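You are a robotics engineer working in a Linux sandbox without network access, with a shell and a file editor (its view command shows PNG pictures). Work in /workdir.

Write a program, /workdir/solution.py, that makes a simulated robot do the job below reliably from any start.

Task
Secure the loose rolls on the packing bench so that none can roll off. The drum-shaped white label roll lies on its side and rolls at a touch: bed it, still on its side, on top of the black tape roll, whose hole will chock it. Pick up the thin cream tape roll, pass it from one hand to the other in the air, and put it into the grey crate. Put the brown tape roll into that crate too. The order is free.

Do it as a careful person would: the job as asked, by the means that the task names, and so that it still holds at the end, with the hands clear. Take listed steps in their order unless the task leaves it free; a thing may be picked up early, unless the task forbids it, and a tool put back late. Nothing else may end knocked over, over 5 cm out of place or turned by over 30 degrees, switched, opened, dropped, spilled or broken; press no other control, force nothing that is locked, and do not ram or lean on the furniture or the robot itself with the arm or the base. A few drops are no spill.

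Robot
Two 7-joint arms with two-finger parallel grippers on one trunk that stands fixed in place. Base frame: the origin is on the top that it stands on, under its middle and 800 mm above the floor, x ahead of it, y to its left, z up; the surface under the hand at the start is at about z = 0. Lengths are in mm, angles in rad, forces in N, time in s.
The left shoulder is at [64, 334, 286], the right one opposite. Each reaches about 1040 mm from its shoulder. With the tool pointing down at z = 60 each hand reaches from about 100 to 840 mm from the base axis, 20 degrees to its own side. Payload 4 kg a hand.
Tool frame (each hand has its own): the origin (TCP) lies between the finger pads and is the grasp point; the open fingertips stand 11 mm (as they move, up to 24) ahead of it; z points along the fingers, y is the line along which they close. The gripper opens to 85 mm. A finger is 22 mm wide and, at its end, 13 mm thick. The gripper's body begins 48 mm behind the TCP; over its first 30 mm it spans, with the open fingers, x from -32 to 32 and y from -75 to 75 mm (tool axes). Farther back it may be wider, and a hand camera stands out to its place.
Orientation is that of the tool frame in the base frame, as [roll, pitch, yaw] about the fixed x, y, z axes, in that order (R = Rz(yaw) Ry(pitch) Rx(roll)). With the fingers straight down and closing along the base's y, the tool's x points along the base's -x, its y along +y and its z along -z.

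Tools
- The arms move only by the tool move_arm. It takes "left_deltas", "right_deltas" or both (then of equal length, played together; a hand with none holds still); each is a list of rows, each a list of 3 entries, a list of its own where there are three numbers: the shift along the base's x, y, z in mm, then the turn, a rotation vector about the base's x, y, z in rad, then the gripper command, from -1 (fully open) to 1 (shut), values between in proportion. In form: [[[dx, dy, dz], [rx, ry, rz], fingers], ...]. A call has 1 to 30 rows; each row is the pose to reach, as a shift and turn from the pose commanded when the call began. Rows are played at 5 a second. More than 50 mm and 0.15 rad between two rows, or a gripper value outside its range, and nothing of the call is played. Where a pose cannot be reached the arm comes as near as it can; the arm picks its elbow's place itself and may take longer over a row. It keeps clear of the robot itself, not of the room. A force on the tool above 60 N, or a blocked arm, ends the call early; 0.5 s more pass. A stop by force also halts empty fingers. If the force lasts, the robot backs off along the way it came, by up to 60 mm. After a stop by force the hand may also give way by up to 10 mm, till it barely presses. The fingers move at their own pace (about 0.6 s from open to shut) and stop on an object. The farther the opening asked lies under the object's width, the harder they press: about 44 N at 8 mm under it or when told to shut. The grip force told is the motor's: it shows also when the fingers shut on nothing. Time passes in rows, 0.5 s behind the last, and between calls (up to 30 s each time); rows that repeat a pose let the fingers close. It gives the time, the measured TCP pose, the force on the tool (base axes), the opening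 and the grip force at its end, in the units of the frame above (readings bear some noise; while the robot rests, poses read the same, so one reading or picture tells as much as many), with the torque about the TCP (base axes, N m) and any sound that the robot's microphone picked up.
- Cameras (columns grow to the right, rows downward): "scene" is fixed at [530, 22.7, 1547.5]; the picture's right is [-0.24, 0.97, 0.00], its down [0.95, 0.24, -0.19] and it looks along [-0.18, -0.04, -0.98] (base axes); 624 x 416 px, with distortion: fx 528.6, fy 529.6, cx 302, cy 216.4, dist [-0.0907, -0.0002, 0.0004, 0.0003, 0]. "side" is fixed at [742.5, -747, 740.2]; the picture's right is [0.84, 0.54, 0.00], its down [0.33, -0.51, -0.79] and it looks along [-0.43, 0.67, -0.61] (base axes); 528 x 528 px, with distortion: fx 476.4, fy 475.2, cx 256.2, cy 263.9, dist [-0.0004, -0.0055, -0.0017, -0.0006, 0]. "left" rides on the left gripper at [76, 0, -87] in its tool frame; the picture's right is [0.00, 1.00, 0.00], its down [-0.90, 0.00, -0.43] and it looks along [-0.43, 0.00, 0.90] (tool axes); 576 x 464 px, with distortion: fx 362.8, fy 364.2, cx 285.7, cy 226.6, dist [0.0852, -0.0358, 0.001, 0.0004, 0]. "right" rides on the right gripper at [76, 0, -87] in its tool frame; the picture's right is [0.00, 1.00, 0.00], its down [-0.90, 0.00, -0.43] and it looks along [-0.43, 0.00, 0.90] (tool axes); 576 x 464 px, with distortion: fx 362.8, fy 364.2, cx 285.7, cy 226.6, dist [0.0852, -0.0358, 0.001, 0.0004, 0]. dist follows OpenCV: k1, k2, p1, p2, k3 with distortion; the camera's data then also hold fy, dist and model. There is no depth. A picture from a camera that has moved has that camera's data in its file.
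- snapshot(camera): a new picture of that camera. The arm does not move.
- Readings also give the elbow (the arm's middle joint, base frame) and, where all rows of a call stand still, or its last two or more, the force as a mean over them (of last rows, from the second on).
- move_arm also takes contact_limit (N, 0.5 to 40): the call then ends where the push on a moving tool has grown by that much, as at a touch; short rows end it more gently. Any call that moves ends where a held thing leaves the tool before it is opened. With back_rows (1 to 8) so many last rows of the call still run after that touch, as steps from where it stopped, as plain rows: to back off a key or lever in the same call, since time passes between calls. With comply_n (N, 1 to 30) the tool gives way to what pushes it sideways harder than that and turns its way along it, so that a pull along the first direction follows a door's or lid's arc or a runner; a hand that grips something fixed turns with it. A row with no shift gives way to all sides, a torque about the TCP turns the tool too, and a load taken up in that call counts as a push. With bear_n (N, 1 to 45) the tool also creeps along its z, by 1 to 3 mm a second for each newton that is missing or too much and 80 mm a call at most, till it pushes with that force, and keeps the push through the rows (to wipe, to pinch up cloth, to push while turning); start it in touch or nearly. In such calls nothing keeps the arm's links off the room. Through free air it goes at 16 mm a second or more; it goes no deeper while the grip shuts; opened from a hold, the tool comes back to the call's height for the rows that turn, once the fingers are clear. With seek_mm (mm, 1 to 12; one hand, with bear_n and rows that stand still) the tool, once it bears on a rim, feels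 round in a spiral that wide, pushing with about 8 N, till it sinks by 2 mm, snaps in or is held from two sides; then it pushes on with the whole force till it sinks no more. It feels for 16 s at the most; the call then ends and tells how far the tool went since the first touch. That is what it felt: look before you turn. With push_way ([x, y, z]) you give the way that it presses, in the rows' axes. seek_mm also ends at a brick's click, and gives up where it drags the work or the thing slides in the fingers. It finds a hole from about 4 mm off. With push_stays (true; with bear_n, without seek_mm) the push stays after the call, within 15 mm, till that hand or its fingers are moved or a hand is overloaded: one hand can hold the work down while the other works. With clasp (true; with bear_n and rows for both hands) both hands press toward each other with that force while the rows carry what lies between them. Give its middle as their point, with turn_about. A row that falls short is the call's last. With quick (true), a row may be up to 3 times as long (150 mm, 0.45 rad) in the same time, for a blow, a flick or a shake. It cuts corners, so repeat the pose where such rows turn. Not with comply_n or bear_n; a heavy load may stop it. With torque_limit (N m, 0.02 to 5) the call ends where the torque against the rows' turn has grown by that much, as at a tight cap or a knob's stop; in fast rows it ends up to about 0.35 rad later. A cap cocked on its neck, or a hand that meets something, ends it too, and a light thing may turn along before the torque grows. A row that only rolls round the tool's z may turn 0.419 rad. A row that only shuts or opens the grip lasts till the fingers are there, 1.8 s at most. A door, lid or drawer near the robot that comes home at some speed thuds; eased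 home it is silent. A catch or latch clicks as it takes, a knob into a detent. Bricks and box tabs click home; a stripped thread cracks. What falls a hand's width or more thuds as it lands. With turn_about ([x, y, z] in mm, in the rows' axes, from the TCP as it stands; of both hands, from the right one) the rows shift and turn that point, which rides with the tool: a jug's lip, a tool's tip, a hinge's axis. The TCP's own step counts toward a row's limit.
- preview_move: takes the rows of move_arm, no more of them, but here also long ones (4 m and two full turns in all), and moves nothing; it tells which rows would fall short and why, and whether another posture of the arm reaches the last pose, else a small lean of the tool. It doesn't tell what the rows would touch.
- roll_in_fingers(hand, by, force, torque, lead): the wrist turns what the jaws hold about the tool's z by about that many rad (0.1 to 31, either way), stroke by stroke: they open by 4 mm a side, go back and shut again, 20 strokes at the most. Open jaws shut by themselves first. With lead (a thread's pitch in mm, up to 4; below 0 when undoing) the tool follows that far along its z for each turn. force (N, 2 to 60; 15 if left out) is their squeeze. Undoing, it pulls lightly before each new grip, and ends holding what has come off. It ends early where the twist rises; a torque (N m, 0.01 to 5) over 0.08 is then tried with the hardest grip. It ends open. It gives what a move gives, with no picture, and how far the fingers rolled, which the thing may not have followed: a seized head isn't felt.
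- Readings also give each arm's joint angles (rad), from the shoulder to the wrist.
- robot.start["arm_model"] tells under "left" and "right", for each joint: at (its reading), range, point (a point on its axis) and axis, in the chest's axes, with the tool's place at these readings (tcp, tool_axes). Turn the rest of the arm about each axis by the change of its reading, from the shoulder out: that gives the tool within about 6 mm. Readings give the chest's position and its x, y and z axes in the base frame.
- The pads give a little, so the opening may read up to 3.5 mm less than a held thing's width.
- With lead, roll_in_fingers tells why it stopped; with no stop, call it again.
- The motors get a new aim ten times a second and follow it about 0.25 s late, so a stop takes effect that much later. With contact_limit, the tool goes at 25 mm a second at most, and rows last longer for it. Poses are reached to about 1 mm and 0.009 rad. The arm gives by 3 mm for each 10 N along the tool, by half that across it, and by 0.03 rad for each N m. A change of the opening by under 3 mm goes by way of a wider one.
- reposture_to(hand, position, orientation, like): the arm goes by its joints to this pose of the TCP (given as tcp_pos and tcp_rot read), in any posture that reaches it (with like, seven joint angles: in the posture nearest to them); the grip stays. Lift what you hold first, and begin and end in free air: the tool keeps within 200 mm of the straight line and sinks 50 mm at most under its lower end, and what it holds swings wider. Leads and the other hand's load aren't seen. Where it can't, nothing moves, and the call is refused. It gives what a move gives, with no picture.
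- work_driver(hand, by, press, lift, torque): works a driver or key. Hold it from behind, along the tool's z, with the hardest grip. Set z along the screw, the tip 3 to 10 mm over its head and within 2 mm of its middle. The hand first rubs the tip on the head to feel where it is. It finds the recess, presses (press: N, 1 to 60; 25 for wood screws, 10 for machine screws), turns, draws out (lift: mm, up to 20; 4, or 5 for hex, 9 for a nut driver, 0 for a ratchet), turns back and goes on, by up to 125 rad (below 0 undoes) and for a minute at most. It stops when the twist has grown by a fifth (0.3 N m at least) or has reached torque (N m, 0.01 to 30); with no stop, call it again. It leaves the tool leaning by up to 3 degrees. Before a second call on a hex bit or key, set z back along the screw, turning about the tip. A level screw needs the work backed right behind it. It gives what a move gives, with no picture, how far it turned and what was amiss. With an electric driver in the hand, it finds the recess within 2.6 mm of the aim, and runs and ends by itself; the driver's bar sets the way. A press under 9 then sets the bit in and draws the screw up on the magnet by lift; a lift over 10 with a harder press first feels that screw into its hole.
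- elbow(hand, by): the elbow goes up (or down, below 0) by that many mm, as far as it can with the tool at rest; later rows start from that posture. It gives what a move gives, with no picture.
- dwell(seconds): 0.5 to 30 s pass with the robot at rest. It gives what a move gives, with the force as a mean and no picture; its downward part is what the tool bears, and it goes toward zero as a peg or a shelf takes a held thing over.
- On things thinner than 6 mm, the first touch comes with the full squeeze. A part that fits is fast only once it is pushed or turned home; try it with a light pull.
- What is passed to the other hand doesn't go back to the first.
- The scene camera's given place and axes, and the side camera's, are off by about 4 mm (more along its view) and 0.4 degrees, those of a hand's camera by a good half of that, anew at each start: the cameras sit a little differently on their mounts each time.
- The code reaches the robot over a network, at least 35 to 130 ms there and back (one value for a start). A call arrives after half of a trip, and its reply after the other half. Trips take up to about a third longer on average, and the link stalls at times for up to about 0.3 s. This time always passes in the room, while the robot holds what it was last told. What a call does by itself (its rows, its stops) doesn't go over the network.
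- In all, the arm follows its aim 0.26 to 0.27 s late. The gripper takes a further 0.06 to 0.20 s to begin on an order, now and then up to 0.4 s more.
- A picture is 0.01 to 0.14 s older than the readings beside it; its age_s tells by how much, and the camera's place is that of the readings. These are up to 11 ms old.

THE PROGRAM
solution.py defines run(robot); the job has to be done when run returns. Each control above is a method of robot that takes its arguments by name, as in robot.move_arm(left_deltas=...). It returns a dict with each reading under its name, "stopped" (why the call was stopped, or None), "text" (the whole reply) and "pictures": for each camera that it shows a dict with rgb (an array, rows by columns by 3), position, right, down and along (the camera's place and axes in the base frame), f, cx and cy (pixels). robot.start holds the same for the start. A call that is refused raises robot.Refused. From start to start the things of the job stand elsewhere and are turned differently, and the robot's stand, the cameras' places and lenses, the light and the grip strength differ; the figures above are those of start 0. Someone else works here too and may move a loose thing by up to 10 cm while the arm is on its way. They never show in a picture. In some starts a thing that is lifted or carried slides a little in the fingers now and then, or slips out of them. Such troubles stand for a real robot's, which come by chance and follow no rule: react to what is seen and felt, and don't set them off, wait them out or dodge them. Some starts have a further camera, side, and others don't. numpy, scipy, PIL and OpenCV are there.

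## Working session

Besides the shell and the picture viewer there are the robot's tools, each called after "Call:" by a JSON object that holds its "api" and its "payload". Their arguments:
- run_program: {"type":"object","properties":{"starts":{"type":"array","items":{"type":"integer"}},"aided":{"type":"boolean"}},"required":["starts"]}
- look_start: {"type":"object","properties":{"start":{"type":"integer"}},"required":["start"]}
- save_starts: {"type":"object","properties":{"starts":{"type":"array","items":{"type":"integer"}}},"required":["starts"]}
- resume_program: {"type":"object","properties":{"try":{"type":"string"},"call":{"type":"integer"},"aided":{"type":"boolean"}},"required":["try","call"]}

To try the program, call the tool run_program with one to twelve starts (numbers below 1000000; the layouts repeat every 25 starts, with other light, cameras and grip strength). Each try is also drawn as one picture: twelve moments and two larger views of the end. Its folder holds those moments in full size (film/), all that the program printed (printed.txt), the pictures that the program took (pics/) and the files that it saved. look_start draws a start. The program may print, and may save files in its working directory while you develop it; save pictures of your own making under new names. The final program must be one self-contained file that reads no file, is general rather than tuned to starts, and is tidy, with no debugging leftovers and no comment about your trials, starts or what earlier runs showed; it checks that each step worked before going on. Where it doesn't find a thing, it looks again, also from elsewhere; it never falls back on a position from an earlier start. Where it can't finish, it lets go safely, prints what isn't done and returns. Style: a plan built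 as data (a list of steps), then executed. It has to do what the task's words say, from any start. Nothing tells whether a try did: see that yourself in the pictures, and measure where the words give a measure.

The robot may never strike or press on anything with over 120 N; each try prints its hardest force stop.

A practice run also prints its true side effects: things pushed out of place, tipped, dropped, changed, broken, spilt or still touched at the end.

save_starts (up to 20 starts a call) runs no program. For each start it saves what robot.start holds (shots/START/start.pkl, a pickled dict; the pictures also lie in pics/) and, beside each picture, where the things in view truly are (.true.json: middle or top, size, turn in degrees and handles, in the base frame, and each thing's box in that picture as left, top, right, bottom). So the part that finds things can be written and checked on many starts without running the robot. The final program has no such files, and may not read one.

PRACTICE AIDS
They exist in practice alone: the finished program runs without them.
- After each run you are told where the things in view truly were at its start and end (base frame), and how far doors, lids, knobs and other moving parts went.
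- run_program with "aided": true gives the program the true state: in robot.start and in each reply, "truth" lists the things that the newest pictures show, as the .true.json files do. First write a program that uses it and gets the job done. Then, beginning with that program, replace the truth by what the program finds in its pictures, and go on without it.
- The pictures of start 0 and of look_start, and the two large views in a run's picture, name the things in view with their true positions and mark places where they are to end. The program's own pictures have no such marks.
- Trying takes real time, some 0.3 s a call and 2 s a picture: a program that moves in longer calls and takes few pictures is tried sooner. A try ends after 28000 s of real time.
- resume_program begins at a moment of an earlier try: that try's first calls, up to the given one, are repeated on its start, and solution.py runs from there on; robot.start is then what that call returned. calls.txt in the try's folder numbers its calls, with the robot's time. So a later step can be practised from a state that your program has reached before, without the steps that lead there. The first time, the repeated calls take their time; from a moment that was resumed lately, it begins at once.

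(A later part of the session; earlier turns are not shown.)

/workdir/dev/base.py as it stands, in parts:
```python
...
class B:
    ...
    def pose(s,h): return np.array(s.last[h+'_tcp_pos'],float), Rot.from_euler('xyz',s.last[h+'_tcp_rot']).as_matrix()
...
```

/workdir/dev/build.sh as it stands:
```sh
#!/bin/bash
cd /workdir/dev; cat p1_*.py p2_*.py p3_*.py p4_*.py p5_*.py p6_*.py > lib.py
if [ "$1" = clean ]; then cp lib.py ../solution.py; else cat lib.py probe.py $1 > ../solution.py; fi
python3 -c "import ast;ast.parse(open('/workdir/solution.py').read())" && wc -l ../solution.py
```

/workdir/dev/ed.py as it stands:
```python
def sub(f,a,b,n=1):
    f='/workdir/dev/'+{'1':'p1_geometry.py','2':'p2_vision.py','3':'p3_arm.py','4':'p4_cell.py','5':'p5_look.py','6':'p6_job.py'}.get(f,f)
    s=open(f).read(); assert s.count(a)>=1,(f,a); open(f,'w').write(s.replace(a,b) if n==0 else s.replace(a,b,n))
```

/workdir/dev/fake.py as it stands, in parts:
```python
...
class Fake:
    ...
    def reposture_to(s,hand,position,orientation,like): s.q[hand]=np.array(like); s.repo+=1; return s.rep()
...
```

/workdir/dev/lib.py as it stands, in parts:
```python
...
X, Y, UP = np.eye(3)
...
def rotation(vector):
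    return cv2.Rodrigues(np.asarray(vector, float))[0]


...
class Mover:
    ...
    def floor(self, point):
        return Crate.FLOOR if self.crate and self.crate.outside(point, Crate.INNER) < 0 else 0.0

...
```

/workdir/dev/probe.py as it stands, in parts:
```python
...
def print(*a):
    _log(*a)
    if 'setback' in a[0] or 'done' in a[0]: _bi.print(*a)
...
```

```bash
cd /workdir/dev && cat p5_look.py; cat probe.py
```

```text
# ---------------------------------------------------------------------------- looking

FOUND = 0.3  # least score of a fit that is believed
BENCH = np.array([450.0, 0.0]), np.array([450.0, 700.0])  # middle and half sizes of the region searched
NEARBY = 130.0  # a roll that has been moved is first searched for within this distance


def rest_tilt(kind):
    return np.pi / 2 if kind is LABEL else 0.0


def believed(fit):
    return fit if fit and fit.score > FOUND else None


class Observer(Mover):
    """Keeps what is known about the rolls, the crate and the carton up to date."""

    def picture(self, camera):
        return self.robot.snapshot(camera=camera)["pictures"][camera]

    def view(self, hand, picture=None):
        """A hand camera's view, less what its fingers cover."""
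        fingers = np.vstack([finger_balls(hand.opening), body_balls(hand.opening)[:20]]) + [0, 0, 0, 3]
        return View(picture or self.picture(hand.side), carried(fingers, hand.pose), hand.white,
                    hand.pose[:3, :3] @ hand.camera_offset)

    def scene(self):
        return View(self.picture("scene"), np.vstack([hand.balls() for hand in self.hands] + [self.MAST]))

    def calibrate(self, hand):
        """Measures where the camera sits and how the bench looks in it; returns its view."""
        for shift in (0, 60, -60):
            if shift:
                self.move(hand, shifted(hand.home, shift * X))
            picture = self.picture(hand.side)
            offset, score = camera_offset(View(picture), hand.pose, OPEN)
            if score > FOUND:
                hand.camera_offset = offset
                break
        view = self.view(hand, picture)
        hand.white = view.white
        return view

    # ---- reading a view

    def resting(self, roll):
        """The roll laid exactly on its floor, if it very nearly lies so."""
        for axis in (UP, unit(roll.axis * [1, 1, 0])):
            level = replace(roll, axis=axis)
            height = self.floor(roll.centre) + level.drop
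            if abs(axis @ roll.axis) > np.cos(4 * DEG) and -12 < roll.centre[2] - height < 8:
                return replace(level, centre=np.append(roll.centre[:2], height))
        return roll

    def possible(self, roll):
        """Whether a fit lies neither in the bench, nor in the crate's wall, nor in another roll."""
        balls = roll.balls()
        solids = [other for kind, other in self.rolls.items() if kind is not roll.kind] + [self.crate]
        room = [np.mean(np.sort(solid.distance(balls[:, :3]) - balls[:, 3])[:4]) for solid in solids]
        return roll.centre[2] - roll.drop > -12 and min(room) > -8

    def spot(self, view, kind, middle, reach, thorough=False):
        """The roll in a view, lying as usual or, if need be, in any other way."""
        def likeliest(fits):
            return believed(best(filter(self.possible, fits)))

        usual = rest_tilt(kind)
        fit = likeliest(search_roll(view, kind, middle, reach, usual))
        if thorough and not (fit and fit.score > FOUND + 0.1):
            others = [(np.pi / 2 - usual, 0.0), (usual, 0.0), (usual, 28.0), (usual, 48.0)]
            others += [(tilt * DEG, 0.0) for tilt in (20, 45, 70)]
            odd = likeliest(chain.from_iterable(search_roll(view, kind, middle, reach, tilt, floor, free=True)
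                                                for tilt, floor in others))
            fit = odd if odd and (not fit or odd.score > fit.score + 0.04) else fit
        return fit and self.resting(fit)

    def in_sight(self, view, roll):
        points = roll.balls()[:, :3]
        return np.mean(view.shows(points) & ~self.crate.hides(view.position, points)) > 0.8

    def refresh(self, view, skip=None):
        """Corrects the places of the crate and of the rolls that this view shows well."""
        if view.shows(crate_outline(self.crate.centre[None], self.crate.axis[None], 10)[0]).mean() > 0.4:
            fit = believed(fit_crate(view, self.crate, 3.0, needed=0.4))
            self.crate = fit or believed(search_crate(view, self.crate.centre[:2], NEARBY)) or self.crate
        for kind, roll in list(self.rolls.items()):
            if kind is not skip and self.in_sight(view, roll):
                fit = believed(fit_roll(view, roll, 3.0, 2.0, 0.0)) or self.spot(view, kind, roll.centre[:2], NEARBY)
                self.rolls[kind] = self.resting(fit or roll)

    def sight(self, view, roll, needed=0.6):
        """A close look at a roll that is expected here; it is a setback if it is elsewhere or gone."""
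        self.refresh(view, skip=roll.kind)
        fit = fit_roll(view, roll, 3.0, 3.0, 3 * DEG, needed)
        if fit.score < FOUND + 0.1:
            fit = believed(best([fit, self.spot(view, roll.kind, roll.centre[:2], NEARBY, fit.score < FOUND)]))
        if not fit:
            self.forget(roll.kind)
            raise Setback(f"the {roll.kind.name} is not where it was seen")
        self.rolls[roll.kind] = fit = self.resting(fit)
        if not fit.near(roll, 10, 8 * DEG):
            raise Setback(f"the {roll.kind.name} has moved")
        return fit

    def in_air(self, view, roll):
        """A held roll's fit, which may have slid in the fingers; None if it is not seen."""
        fits = []
        for shift, tip in ((2.5, 3), (7.0, 9), (12.0, 18)):
            fits.append(fit_roll(view, roll, shift, shift, tip * DEG, needed=0.35))
            if fits[-1].score > FOUND + 0.1:
                break
        return believed(best(fits))

    def check_load(self, hand):
        """Measures how the load lies in the fingers; returns the view past it."""
        view = self.view(hand)
        fit = self.in_air(view, hand.held())
        if fit:
            hand.load = fit.moved(np.linalg.inv(hand.pose))
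        return view.past(hand.held())

    # ---- searching

    def look_with(self, hand, target, distance, ahead=-17 * DEG):
        """A view of a point from above, with the point at this angle from the tool's z."""
        seen = np.array([76 + distance * np.sin(ahead), 0, distance * np.cos(ahead) - 87])
        options = []
        for yaw, lean in product(np.arange(0, TURN, 30 * DEG), (0, 20, -20, 40)):
            centred = hand.arm.leaned(tool_pose(target, heading(yaw), -UP), lean * DEG)
            pose = shifted(centred, -centred[:3, :3] @ seen)
            options.append(Option(0.5 * abs(lean) + 4 * gap(pose, hand.pose)[1], hand, [pose]))
        self.choose(options, "a lookout")
        self.wait(1)
        return self.view(hand)

    def sweep(self, hints):
        """Views from an empty hand of these places, then of the whole bench."""
        for place in chain(hints, product((300, 650), (-250, 150)), product((300, 650), (-600, 550))):
            target = np.array([place[0], place[1], 0.0])
            for hand in (hand for hand in self.nearest(target) if not hand.load):
                with suppress(Setback):
                    self.park(self.other(hand))
                    yield self.look_with(hand, target, 600.0)
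                    break

    def find_crate(self, scene):
        hint = search_crate(scene, *BENCH)
        for view in self.sweep([hint.centre] if hint else []):
            self.crate = believed(search_crate(view, *BENCH))
            if self.crate:
                return
        raise Setback("the crate was not found")

    def _hints(self, kind):
        """Where a roll was last, then where the scene camera takes it to be."""
        if kind in self.last_place:
            yield self.last_place[kind]
        for hand in self.hands:
            self.park(hand)
        fit = self.spot(self.scene(), kind, *BENCH, thorough=True)
        if fit:
            yield fit.centre

    def find(self, kind):
        """The roll's place, searched for from several sides if it is not known."""
        if kind not in self.rolls:
            self.wait(2)
            for view in self.sweep(self._hints(kind)):
                self.refresh(view)
                fit = self.spot(view, kind, *BENCH, thorough=True)
                if fit:
                    self.rolls[kind] = fit
                    break
            else:
                raise Setback(f"the {kind.name} was not found")
        return self.rolls[kind]

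    def forget(self, kind):
        if kind in self.rolls:
            self.last_place[kind] = self.rolls.pop(kind).centre




# ======== development probe ========
import pickle as _pk, time as _tm, builtins as _bi, traceback as _tb
np.set_printoptions(precision=1, suppress=True, linewidth=170)
_NAMES={CREAM:'masking tape',BROWN:'parcel tape roll',BLACK:'duct tape',LABEL:'label roll'}
_LOG=[]
def _log(*a): _LOG.append(' '.join(str(x) for x in a)); open('log.txt','a').write(_LOG[-1]+'\n')
def print(*a):
    _log(*a)
    if 'setback' in a[0] or 'done' in a[0]: _bi.print(*a)
class _Spy:
    def __init__(s,r):
        s.r=r; s.start=r.start; s.Refused=r.Refused; s.truth={}; s.n=0; s.last=r.start; s.t=0; s.note(r.start); s.work=None
        _pk.dump(dict(r.start),open('start.pkl','wb'))
    def note(s,rep):
        if 'clock' in rep: s.last=rep; s.t=rep['clock']
        for x in rep.get('truth') or []:
            if 'cardboard' in x['name']: continue
            o=s.truth.get(x['name']); s.truth[x['name']]=x
            held=s.n and s.work and any(h.load and _NAMES[h.load.kind]==x['name'] for h in s.work.hands)
            if o and not held and 'size' in x and np.linalg.norm(np.subtract(o['centre'],x['centre']))>(3 if x['name'] in _NAMES.values() else 1.5): _log(f'      T {s.t} #{s.n} {x["name"]} {o["centre"]} -> {x["centre"]} yaw {x["yaw"]} tilt {x["tilt"]}')
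    def __getattr__(s,name):
        f=getattr(s.r,name)
        def g(**k):
            s.n+=1
            try: rep=f(**k)
            except s.Refused as e: _log('      REFUSED',name,e); raise
            s.note(rep)
            if name=='snapshot':
                w=s.work
                _pk.dump(dict(pic={a:b for a,b in rep['pictures'][k['camera']].items()},truth=rep.get('truth'),cam=k['camera'],by=[x.name for x in _tb.extract_stack()[-7:-1]],
                    hands={h.side:dict(pose=h.pose,opening=h.opening,joints=h.joints,off=h.camera_offset,white=h.white,load=h.load and (h.load.kind.name,h.load.centre,h.load.axis)) for h in w.hands},
                    rolls={q.name:(r.centre,r.axis) for q,r in w.rolls.items()},crate=w.crate and (w.crate.centre,w.crate.axis)),open(f's{s.n:03d}_{k["camera"]}.pkl','wb'))
            elif name in('move_arm','reposture_to'):
                h=k.get('hand') or ('left' if 'left_deltas' in k else 'right')
                _log(f'      m #{s.n} t{s.t} {name[:4]} {h[0]} {np.array(rep[h+"_tcp_pos"]).round().astype(int)} o{rep[h+"_opening"]} F{np.array(rep[h+"_contact_force"])} q{np.array(rep[h+"_joint angles"])}',(rep['stopped'] or '')[:75],[f'{a}:{b}' for a,b in rep.items() if 'sound' in a or 'hear' in a or 'micro' in a] or '')
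            elif name=='preview_move' and 'short' in rep['text']: _log('      preview',rep['text'][:200])
            return rep
        return g
def _err(spy,fit):
    t=spy.truth.get(_NAMES[fit.kind]); 
    return f'{fit.kind.name[:5]} s{fit.score:.2f} c{fit.centre} tilt{fit.tilt/DEG:.1f} yaw{np.degrees(np.arctan2(fit.axis[1],fit.axis[0]))%180:.0f}'+(f' ERR{fit.centre-t["centre"]} T({t["yaw"]%180:.0f},{t["tilt"]})' if t and spy.start.get('truth') else '')
def _wrap(cls,name,show):
    f=getattr(cls,name)
    def g(self,*a,**k):
        t=_tm.process_time(); r=f(self,*a,**k); show(self,r,_tm.process_time()-t,a); return r
    setattr(cls,name,g)
for _n in('spot','in_air','sight'):
    _wrap(Observer,_n,lambda w,r,t,a,n=_n:_log(f'    {n} #{w.robot.n} {t:.1f}s',_err(w.robot,r) if r else ('None',getattr(a[1],'kind',a[1]).name)))
_wrap(Observer,'check_load',lambda w,r,t,a:_log(f'    load {a[0].side} {a[0].load.kind.name[:5]} {a[0].load.centre} {np.degrees(a[0].load.axis)}'))
_wrap(Mover,'choose',lambda w,r,t,a:_log(f'    chose {a[1]}: {r.hand.side} cost {r.cost:.0f} {t:.1f}s slant {slant(r.poses[-1])/DEG:.0f} x{r.poses[-1][:3,0]}'))
_wrap(Observer,'find_crate',lambda w,r,t,a:_log(f'    crate s{w.crate.score:.2f}',w.crate.centre,np.degrees(np.arctan2(w.crate.axis[1],w.crate.axis[0])).round(1),w.robot.truth.get('weighing tote',{}).get('centre'),[h.camera_offset for h in w.hands],[h.white for h in w.hands]))
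_init=Worker.__init__
def _i(self,robot): _init(self,robot); robot.work=self
Worker.__init__=_i
_run=run
def run(robot):
    _run(_Spy(robot)); _log('cpu',round(_tm.process_time()))
```

```bash
cd /workdir/dev && cat p6_job.py
```

```text
# ---------------------------------------------------------------------------- handling

HOVER = 105.0  # distance from a grip at which the first close look is taken
CHOCK = 13.0  # the label roll is longer than the hole is wide: set off by this much, one end sinks into it


@dataclass(eq=False)
class Grip:
    """Where to close on a roll, how wide it is there, and how deep the fingers reach past it."""
    cost: float
    pose: np.ndarray
    width: float
    depth: float

    @property
    def opening(self):
        return min(self.width + 26, OPEN)


def wall_grips(roll):
    """One finger in the hole and one outside, from either face."""
    kind = roll.kind
    inner = np.sqrt(kind.hole ** 2 - 11 ** 2)
    width = kind.radius - inner
    for face, lean, side in product((1, -1), (0, 14, -14, 28, -28), (1, -1)):
        depth = min(kind.length - 2.5, 32) - 11 * abs(np.sin(lean * DEG))
        for out in circle(0, roll.axis, 1, 24):
            pointing = rotation(lean * DEG * out) @ (-face * roll.axis)
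            tips = roll.centre + (inner + width / 2) * out + face * (kind.length / 2 - depth) * roll.axis
            pose = tool_pose(tips - fingertip(width) * pointing, side * out, pointing)
            yield Grip(0.9 * abs(lean), pose, width, depth + 0.2 * abs(lean))


def face_grips(roll):
    """A finger on each face of a tape roll, across its rim."""
    kind = roll.kind
    for out, side in product(circle(0, roll.axis, 1, 24), (1, -1)):
        tips = roll.centre + (kind.radius - 28) * out
        yield Grip(30, tool_pose(tips + fingertip(kind.length) * out, side * roll.axis, -out), kind.length, 28)


def girth_grips(roll):
    """Across the full diameter."""
    leans = [(0, 0), (10, 0), (-10, 0), (20, 0), (-20, 0), (48, -26), (-48, 26)]
    for out, (lean, along), side in product(circle(0, roll.axis, 1, 36), leans, (1, -1)):
        closing = side * np.cross(roll.axis, out)
        pointing = -np.cos(lean * DEG) * out + np.sin(lean * DEG) * roll.axis
        pose = tool_pose(roll.centre + along * roll.axis + 3 * pointing, closing, pointing)
        yield Grip(0.7 * abs(lean), pose, 2 * roll.kind.radius, 30)


def grips(roll):
    return girth_grips(roll) if roll.kind is LABEL else chain(wall_grips(roll), face_grips(roll))


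def slant(pose):
    """Angle of the fingers from straight down."""
    return np.arccos(np.clip(-pose[2, 2], -1, 1))


def tightness(room):
    return 2.0 * np.maximum(0, 22 - room)


def carrying(load, centre, axis, count):
    """The tool poses that put a load's centre and axis here, at steps around that axis."""
    for sign, spin in product((1, -1), np.arange(count) * TURN / count):
        axes = rotation(spin * axis) @ aligning(load.axis, sign * axis)
        yield make_pose(centre - axes @ load.centre, axes)


def attitudes(load):
    """Tool poses, round a load at the origin, in which it may be let go.

    A tape roll that is held by its faces cannot be laid flat: it is let go aslant and tips over.
    """
    tilt = 55 * DEG if load.kind is not LABEL and abs(load.axis[1]) > 0.7 else rest_tilt(load.kind)
    axes = np.cos(tilt) * UP + np.sin(tilt) * heading(np.arange(0, TURN, 30 * DEG if tilt else TURN))
    return sorted((pose for axis in axes for pose in carrying(load, np.zeros(3), axis, 12)), key=slant)[:24 if tilt else 12]


def chocked(label, black):
    """Whether the label roll lies on its side on the black roll, with one end over the hole."""
    offset = label.centre - black.centre
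    along, aside = abs(offset @ unit(label.axis * [1, 1, 0])), abs(offset @ across(label.axis)[0])
    return bool(8.5 < along < 18 and aside < 7 and 52 < offset[2] < 72 and label.tilt > 75 * DEG)


class Worker(Observer):
    """The steps of the job, and what is known to be done."""

    def __init__(self, robot):
        super().__init__(robot)
        self.surveyed = self.inspected = False
        self.receiver = None  # the hand that the cream roll was passed to
        self.placed = set()  # the kinds that were seen to rest at their goals
        self.origins = {}

    def survey(self):
        """Takes both arms to their rest poses, calibrates the cameras and looks the bench over."""
        self.carton = find_carton([self.scene()])
        views = []
        for hand in self.hands:
            self.set_fingers(hand, OPEN)
            self.park(hand)
            views.append(self.calibrate(hand))
        scene = self.scene()
        self.carton = find_carton(views + [scene])
        self.find_crate(scene)
        for kind in KINDS:
            fit = self.spot(views[1], kind, *BENCH) or self.spot(views[0], kind, *BENCH)
            if fit:
                self.rolls[kind] = fit
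        for kind in KINDS:
            with suppress(Setback):
                self.find(kind)
        self.surveyed = True

    # ---- gripping

    def grip_options(self, hand, roll, candidates):
        """The grips that keep the hand clear, as options with the grip that each stands for."""
        options = {}
        for grip in candidates:
            poses = np.array([backed(grip.pose, distance) for distance in (0, 25, 50, 75, HOVER)])
            if not (hand.arm.spans(poses[0]) and hand.arm.spans(poses[-1])):
                continue
            fingers, body = finger_balls(grip.opening), body_balls(grip.opening)
            low = carried(np.vstack([fingers, finger_balls(grip.width), body]), grip.pose)
            palm = carried(body, grip.pose)
            if ((low[:, 2] - low[:, 3]).min() < self.floor(roll.centre) + 1
                    or (roll.distance(palm[:, :3]) - palm[:, 3]).min() < 1):
                continue
            room = self.clearance(hand, np.vstack([fingers, body]), poses, skip=roll.kind).min()
            if room > 3:
                cost = grip.cost + tightness(room) + 4 * gap(hand.pose, grip.pose)[1]
                options[Option(cost, hand, [poses[-1], poses[0]], grip.opening)] = grip
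        return options

    def close_on(self, hand, roll, grip, sight):
        """From the hover pose: looks, comes nearer, looks again, feels its way in and closes."""
        goal = grip.pose
        for _ in range(2):
            seen = sight(self.view(hand), roll)
            goal, roll = roll.motion_to(seen) @ goal, seen
            self.move(hand, backed(goal, grip.depth + 12), step=20.0)
        if not self.feel(hand, goal):
            self.set_fingers(hand, 0)
            if abs(hand.opening - grip.width) < 6:
                held, miss = roll.moved(np.linalg.inv(hand.pose)), (np.linalg.inv(hand.pose) @ goal)[1, 3]
                hand.load, hand.width = replace(held, centre=held.centre - miss * Y), hand.opening
                return
            self.set_fingers(hand, grip.opening)
        self.move(hand, backed(hand.pose, 70), step=15.0)
        raise Setback(f"the fingers did not get round the {roll.kind.name}")

    def pick(self, kind):
        roll = self.find(kind)
        self.origins.setdefault(kind, roll.centre * [1, 1, 0])
        candidates = [replace(grip, cost=grip.cost + 0.5 * slant(grip.pose) / DEG)
                      for grip in grips(roll) if slant(grip.pose) < 52 * DEG]
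        hands = self.nearest(roll.centre)
        if kind is CREAM and self.receiver:
            hands = [self.receiver, self.other(self.receiver)]
        for hand in hands:
            self.park(self.other(hand))
            options = self.grip_options(hand, roll, candidates)
            with suppress(Setback):
                grip = options[self.choose(options, f"the {kind.name}")]
                break
        else:
            raise Setback(f"no clear way to the {kind.name}")
        self.close_on(hand, roll, grip, self.sight)
        self.forget(kind)
        self.inspected = False
        if kind is CREAM and hand is not self.receiver:
            self.receiver = None
        self.move(hand, backed(hand.pose, 20), step=8.0)
        self.move(hand, backed(hand.pose, 60), step=20.0)
        self.check_load(hand)

    def hand_over(self):
        """Holds the cream roll upright over the crate, where the other hand takes it by the far side of its wall."""
        giver = self.holder(CREAM)
        taker = self.other(giver)
        self.park(taker)
        towards = unit(taker.arm.points[0] - giver.arm.points[0])
        options = []
        for ahead, height, yaw in product((0, 70, -70), (330, 390), (0, 20, -20)):
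            centre = self.crate.centre + ahead * X - 40 * towards + height * UP
            for pose in carrying(giver.load, centre, rotation(yaw * DEG * UP) @ towards, 12):
                room = self.clearance(giver, giver.shape(giver.opening), pose)[0]
                if pose[:3, 2] @ towards > -0.3 and room > 20:
                    hanging = (pose[2, 3] - height) / 47
                    cost = 0.1 * abs(ahead) + 0.15 * (height - 330) + 0.3 * abs(yaw) - 6 * hanging
                    options.append(Option(cost + 4 * gap(giver.pose, pose)[1], giver, [pose, backed(pose, 70)]))
        self.choose(options, "the hand-over")
        self.check_load(giver)
        roll = giver.held()

        def sight(view, expected):
            fit = self.in_air(view, expected)
            if not fit:
                raise Setback("the cream tape roll is not seen in the other hand")
            giver.load = fit.moved(np.linalg.inv(giver.pose))
            if not fit.near(expected, 15, 12 * DEG):
                raise Setback("the cream tape roll has slid in the fingers")
            return fit

        facing = [grip for grip in wall_grips(roll) if grip.pose[:3, 2] @ towards < -0.3]
        options = self.grip_options(taker, roll, facing)
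        self.close_on(taker, roll, options[self.choose(options, "the held roll")], sight)
        giver.load, self.receiver = None, taker
        self.set_fingers(giver, giver.width + 24)
        self.move(giver, backed(giver.pose, 70), step=15.0)

    # ---- setting down

    def lower(self, hand, goal):
        """Feels the load down to its support; it is a setback if that is not at the expected height."""
        if not self.feel(hand, shifted(goal, -9 * UP), force=3.0) or hand.pose[2, 3] > goal[2, 3] + 12:
            self.move(hand, shifted(hand.pose, 50 * UP), step=15.0)
            raise Setback(f"the {hand.load.kind.name} did not come to rest where expected")

    def release(self, hand):
        roll, hand.load = hand.held(), None
        self.rolls[roll.kind] = self.resting(roll)
        self.set_fingers(hand, hand.width + 22)
        self.move(hand, backed(hand.pose, 24), step=6.0)
        self.move(hand, backed(hand.pose, 36), step=18.0)

    def set_down(self, hand, spots, headroom, purpose):
        """Sets the load down at the cheapest of some (cost, place) spots, coming from this high above it."""
        def descent(goal):
            return [hand.arm.lifted(goal, goal[2, 3] + headroom), shifted(goal, 60 * UP), goal]

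        load, options = hand.load, []
        shape = np.vstack([hand.shape(hand.opening), body_balls(min(hand.opening + 22, OPEN))])
        for (cost, place), attitude in product(spots, attitudes(load)):
            drop = load.moved(attitude).drop
            poses = descent(shifted(attitude, place + (self.floor(place) + drop) * UP))
            if all(map(hand.arm.spans, poses)):
                way = poses[:1] + through(poses, 60.0) + [backed(poses[-1], 60)]
                room = self.clearance(hand, shape, np.array(way)).min()
                cost += 1.5 * max(0, 30 - room) + drop + 0.5 * slant(attitude) / DEG + 4 * gap(hand.pose, poses[0])[1]
                if room > 4:
                    options.append(Option(cost, hand, poses))
        goal = self.choose(options, purpose).poses[-1]
        self.refresh(self.check_load(hand))
        goal = goal @ np.linalg.inv(load.motion_to(hand.load))
        top, *corners = hand.pose, descent(goal)[1], shifted(goal, 18 * UP)
        if self.clearance(hand, hand.shape(hand.opening), np.array(through([top, *corners, goal]))).min() < 2:
            raise Setback(f"the way down to {purpose} is no longer clear")
        if self.feel(hand, *corners, force=6.0, step=12.0):
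            self.move(hand, top, step=15.0)
            raise Setback(f"something is in the way down to {purpose}")
        self.lower(hand, goal)
        self.release(hand)
        self.move(hand, shifted(hand.pose, 60 * UP))

    def stow(self, kind):
        """Sets a tape roll down in the crate; the first one leaves the other hand's side free."""
        hand, crate = self.holder(kind), self.crate
        self.park(self.other(hand))
        spots = []
        for along, aside in product((-110, -80, -40, 0, 40, 80, 110), (-60, -30, 0, 30, 60)):
            place = crate.centre + along * crate.axis + aside * np.cross(UP, crate.axis)
            spots.append((0.05 * abs(abs(along) - 80) + 0.05 * abs(aside), place))
        self.set_down(hand, spots, Crate.HEIGHT + 45, "the crate's floor")
        with suppress(Setback):
            self.sight(self.view(hand), self.rolls[kind])
        if not self.crate.contains(self.find(kind)):
            raise Setback(f"the {kind.name} is not in the crate")
        self.placed.add(kind)

    def bed(self):
        """Lays the label roll on the black roll so that one end sinks into the hole."""
        black, hand = self.rolls[BLACK], self.holder(LABEL)
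        if black.tilt > 10 * DEG:
            raise Setback("the black tape roll does not lie flat")
        self.park(self.other(hand))
        load, options = hand.load, []
        for axis in heading(np.arange(0, TURN, 15 * DEG)):
            centre = black.centre + (BLACK.length / 2 + LABEL.radius) * UP + CHOCK * axis
            for goal in (pose for pose in carrying(load, centre, axis, 36) if slant(pose) < 52 * DEG):
                poses = [shifted(goal, 40 * UP), goal, backed(goal, 60)]
                room = self.clearance(hand, hand.shape(OPEN), np.array(poses), skip=BLACK).min()
                hides_black = goal[:3, 0] @ axis > 0
                cost = 0.6 * slant(goal) / DEG + 25 * hides_black + tightness(room) + 4 * gap(hand.pose, goal)[1]
                if room > 3:
                    options.append(Option(cost, hand, poses))
        goal = self.choose(options, "the black tape roll").poses[1]
        for height in (18, 10):
            seen = self.sight(self.check_load(hand), black, needed=0.15)
            goal = black.motion_to(seen) @ goal @ np.linalg.inv(load.motion_to(hand.load))
            black, load = seen, hand.load
            self.move(hand, shifted(goal, height * UP), step=10.0)
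        self.lower(hand, goal)
        try:
            black = self.sight(self.check_load(hand), black, needed=0.15)
            if not chocked(hand.held(), black):
                raise Setback("the label roll is not over the hole")
        except Setback:
            self.move(hand, shifted(hand.pose, 40 * UP), step=10.0)
            raise
        self.release(hand)
        self.check_bed(hand)

    def check_bed(self, hand):
        """Looks whether the label roll lies chocked on the black roll, and stays so."""
        self.placed.discard(LABEL)
        view = self.look_with(hand, self.rolls[LABEL].centre, 260.0, -24 * DEG)
        label = self.sight(view, self.rolls[LABEL])
        black = self.sight(view.past(label), self.rolls[BLACK], needed=0.25)
        if not chocked(label, black):
            raise Setback("the label roll lies askew on the black roll")
        self.placed.add(LABEL)

    # ---- ending

    def inspect(self):
        """Looks once more at all that was put away."""
        view = next(self.sweep([self.crate.centre]), None)
        if not view:
            raise Setback("no clear way to look into the crate")
        self.refresh(view)
        for kind in self.placed - {LABEL}:
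            fit = believed(fit_roll(view, self.rolls[kind], 4.0, 3.0, 0.0))
            if not fit:
                self.forget(kind)
                self.placed.discard(kind)
                if self.crate.contains(self.find(kind)):
                    self.placed.add(kind)
        if LABEL in self.placed:
            hand = self.nearest(self.rolls[LABEL].centre)[0]
            self.park(self.other(hand))
            self.check_bed(hand)
        self.inspected = True

    def withdraw(self):
        for hand in self.hands:
            self.park(hand)

    def withdrawn(self):
        return all(close(hand.pose, hand.home, 10, 5 * DEG) for hand in self.hands)

    def let_go(self):
        """Sets down whatever is held, at or near the place where it was first picked up."""
        for hand in self.hands:
            if hand.load:
                origin = self.origins[hand.load.kind]
                around = np.vstack([places(middle[:2], 120, 60) for middle in (origin, hand.pose[:, 3])])
                spots = [(0.2 * np.linalg.norm(place - origin), place) for place in around]
                self.set_down(hand, spots, 90.0, "a free place")


# ---------------------------------------------------------------------------- the plan


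@dataclass
class Step:
    """One step of the plan; it is taken when it is the first one whose result does not hold."""
    part: str
    name: str
    action: Callable
    holds: Callable
    tries: int = 9


def make_plan(work):
    def in_hand(kind):
        return lambda: work.holder(kind) or kind in work.placed

    def placed(kind):
        return lambda: kind in work.placed

    return [
        Step("all", "look the bench over", work.survey, lambda: work.surveyed, 3),
        Step("cream", "pick up the cream tape roll", lambda: work.pick(CREAM), in_hand(CREAM)),
        Step("cream", "pass the cream tape roll to the other hand", work.hand_over, lambda: work.receiver),
        Step("cream", "put the cream tape roll into the crate", lambda: work.stow(CREAM), placed(CREAM)),
        Step("brown", "pick up the brown tape roll", lambda: work.pick(BROWN), in_hand(BROWN)),
        Step("brown", "put the brown tape roll into the crate", lambda: work.stow(BROWN), placed(BROWN)),
        Step("label", "find the black tape roll", lambda: work.find(BLACK), lambda: BLACK in work.rolls, 4),
        Step("label", "pick up the label roll", lambda: work.pick(LABEL), in_hand(LABEL)),
        Step("label", "bed the label roll on the black tape roll", work.bed, placed(LABEL)),
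        Step("check", "check the result", work.inspect, lambda: work.inspected, 5),
        Step("clear", "take the hands clear", work.withdraw, work.withdrawn, 5),
    ]


def attempt(work, action):
    """Runs an action and tells whether it went through."""
    try:
        action()
        work.doubt = 0
    except (Setback, work.robot.Refused) as trouble:
        print(f"  setback: {trouble}")
        work.doubt += 1
    return not work.doubt


def run(robot):
    work = Worker(robot)
    plan, given_up = make_plan(work), set()
    while "all" not in given_up:
        step = next((step for step in plan if step.part not in given_up and not step.holds()), None)
        if step is None:
            break
        if step.tries:
            step.tries -= 1
            print(step.name)
            attempt(work, step.action)
        else:
            given_up.add(step.part)
        if step.part in given_up or work.doubt == 4:
            any(attempt(work, work.let_go) for _ in range(4))
    undone = [step.name for step in plan if not step.holds()]
    print("not done: " + "; ".join(undone) if undone else "all done")
```

```bash
cd /workdir/dev && python3 - <<'E'
from ed import sub
sub('1','''def across(axis):''','''def roll_pitch_yaw(axes):
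    yaw = np.arctan2(axes[1, 0], axes[0, 0])
    rest = rotation(-yaw * UP) @ axes
    return np.array([np.arctan2(-rest[1, 2], rest[1, 1]), np.arctan2(-rest[2, 0], rest[0, 0]), yaw])


def across(axis):''')
sub('4','''                reply = self.robot.reposture_to(
                    hand=hand.side, position=pose[:3, 3].tolist(), like=joints.tolist(),
                    orientation=Rotation.from_matrix(pose[:3, :3]).as_euler("xyz").tolist())''','''                reply = self.robot.reposture_to(hand=hand.side, position=pose[:3, 3].tolist(), like=joints.tolist(),
                                                orientation=roll_pitch_yaw(pose[:3, :3]).tolist())''')
sub('6','''"""Sets a tape roll down in the crate; the first one leaves the other hand's side free."""''','''"""Sets a tape roll down on a free part of the crate's floor."""''')
E
./build.sh && python3 - <<'E'
import sys; sys.path.insert(0,'/workdir/dev')
from lib import *
for R in list(Rotation.random(200).as_matrix())+[Rotation.from_euler('xyz',[.3,np.pi/2,1]).as_matrix()]:
    assert np.allclose(Rotation.from_euler('xyz',roll_pitch_yaw(R)).as_matrix(),R,atol=1e-7)
print('ok')
E
cat fake.py; (OMP_NUM_THREADS=1 python3 fake.py 0 25 70 > f70.txt 2>&1 &)
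```

```text
1569 ../solution.py
ok
"""kinematic dry run of the plan on random layouts"""
import sys,time,pickle,numpy as np,lib
from lib import *
from util import load
np.set_printoptions(precision=1,suppress=True,linewidth=170)
class Fake:
    class Refused(Exception): pass
    def __init__(s,start):
        s.start=start; s.arm={h:Arm(start,h) for h in('left','right')}; s.q={h:np.array(start[h+'_joint angles'],float) for h in s.arm}
        s.o={h:85. for h in s.arm}; s.width=0; s.repo=0; s.q3=0; s.log=[]
    def rep(s):
        r={'stopped':None,'text':''}
        for h in s.arm:
            p=s.arm[h].forward(s.q[h])[0]; r[h+'_tcp_pos']=p[:3,3]; r[h+'_tcp_rot']=Rotation.from_matrix(p[:3,:3]).as_euler('xyz'); r[h+'_joint angles']=s.q[h]; r[h+'_opening']=s.o[h]
        return r
    def move_arm(s,contact_limit=None,**k):
        (n,rows),=k.items(); h=n.split('_')[0]; a=s.arm[h]; p=a.forward(s.q[h])[0]; last=p
        for sh,tu,f in rows:
            g=make_pose(p[:3,3]+sh,rotation(tu)@p[:3,:3]); d,an=gap(g,last); assert d<=50 and an<=0.15,(d,an); last=g
            r=a.follow(s.q[h],[g],0.0)
            if not r: s.log.append('short'); break
            s.q[h]=r[0]
        s.o[h]=(1-f)*42.5 if f<0.99 else (s.width if s.o[h]>s.width+8 or s.o[h]>84 else s.o[h])
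        return s.rep()
    def reposture_to(s,hand,position,orientation,like): s.q[hand]=np.array(like); s.repo+=1; return s.rep()
    def dwell(s,seconds): return s.rep()
    def preview_move(s,**k): return {'text':'ok'}
class V:
    def past(s,r): return s
class W(Worker):
    def survey(s):
        s.carton=s.robot.carton
        for h in s.hands: s.park(h)
        s.crate=s.robot.crate; next(s.sweep([s.crate.centre])); s.rolls=dict(s.robot.rolls); s.surveyed=True
    def view(s,hand,picture=None): return V()
    def refresh(s,*a,**k): pass
    def in_air(s,v,r): return r
    def sight(s,v,r,needed=0): return r
    def close_on(s,hand,roll,grip,sight): s.robot.width=grip.width-1.5; super().close_on(hand,roll,grip,sight)
    def lower(s,hand,goal): s.move(hand,goal)
    def choose(s,options,purpose):
        t=time.process_time(); n=s.robot.repo
        try: o=super().choose(options,purpose)
        finally: t=time.process_time()-t
        s.robot.log.append(f'{purpose.replace("the ","")[:7]}:{o.hand.side[0]}{"J"*(s.robot.repo-n)}{o.cost:.0f}'+(f'({t:.0f}s)' if t>2 else '')+(f'[q3 {o.hand.joints[2]:.1f}]' if abs(o.hand.joints[2])>.75 else '')); return o
lib.Worker=W; lib.fit_roll=lambda v,r,*a,**k: replace(r,score=1)
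def layout(i,wild):
    st,th=load(i%25); rng=np.random.default_rng(i); f=Fake(st)
    cx=th['right box flap']['centre'][0]; g=Carton.grid(); f.carton=Carton((abs(g[...,0]-cx)<175)&(abs(g[...,1]+710)<155))
    N={'masking tape':CREAM,'parcel tape roll':BROWN,'duct tape':BLACK,'label roll':LABEL}
    while True:
        t=th['weighing tote']; f.crate=Crate(np.array(t['centre'])*[1,1,0]+wild*rng.uniform(-.4,.4,3)*[1,1,0],heading(np.radians(t['yaw']+wild*rng.uniform(-.08,.08))))
        f.rolls={}
        for n,k in N.items():
            t=th[n]; c=np.array(t['centre'],float)+wild*rng.uniform(0,1)**.5*heading(rng.uniform(0,7)); c[2]=40 if k is LABEL else k.length/2
            f.rolls[k]=Roll(k,c,heading(np.radians(t['yaw'])+(wild>0)*rng.uniform(0,7)) if k is LABEL else UP)
        ok=all(f.crate.outside(r.centre,Crate.INNER)>0 and min((o.distance(r.balls()[:,:3])-r.balls()[:,3]).min() for o in [f.crate,f.carton]+[q for q in f.rolls.values() if q is not r])>(12 if wild else -99) and np.linalg.norm(r.centre[:2]-[60,-330])>120 and np.linalg.norm(r.centre[:2])>120 for r in f.rolls.values())
        if ok: return f
if __name__=='__main__':
    a,b,wild=map(int,sys.argv[1:4])
    for i in range(a,b):
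        f=layout(i,wild); out=[]; lib.print=lambda x: out.append(x); t=time.process_time(); lib.run(f)
        bad=[o.strip() for o in out if 'setback' in o or 'not done' in o]
        if bad or len(sys.argv)>4: print(i,f'{time.process_time()-t:.0f}s',' '.join(l for l in f.log if len(sys.argv)>4 and not l.startswith('rest')))
        if bad: print('    ',{b:bad.count(b) for b in bad},'crate',f.crate.centre[:2],[(k.name[:5],r.centre[:2].round().tolist()) for k,r in f.rolls.items()],f.rolls[LABEL].axis[:2])
        sys.stdout.flush()
```

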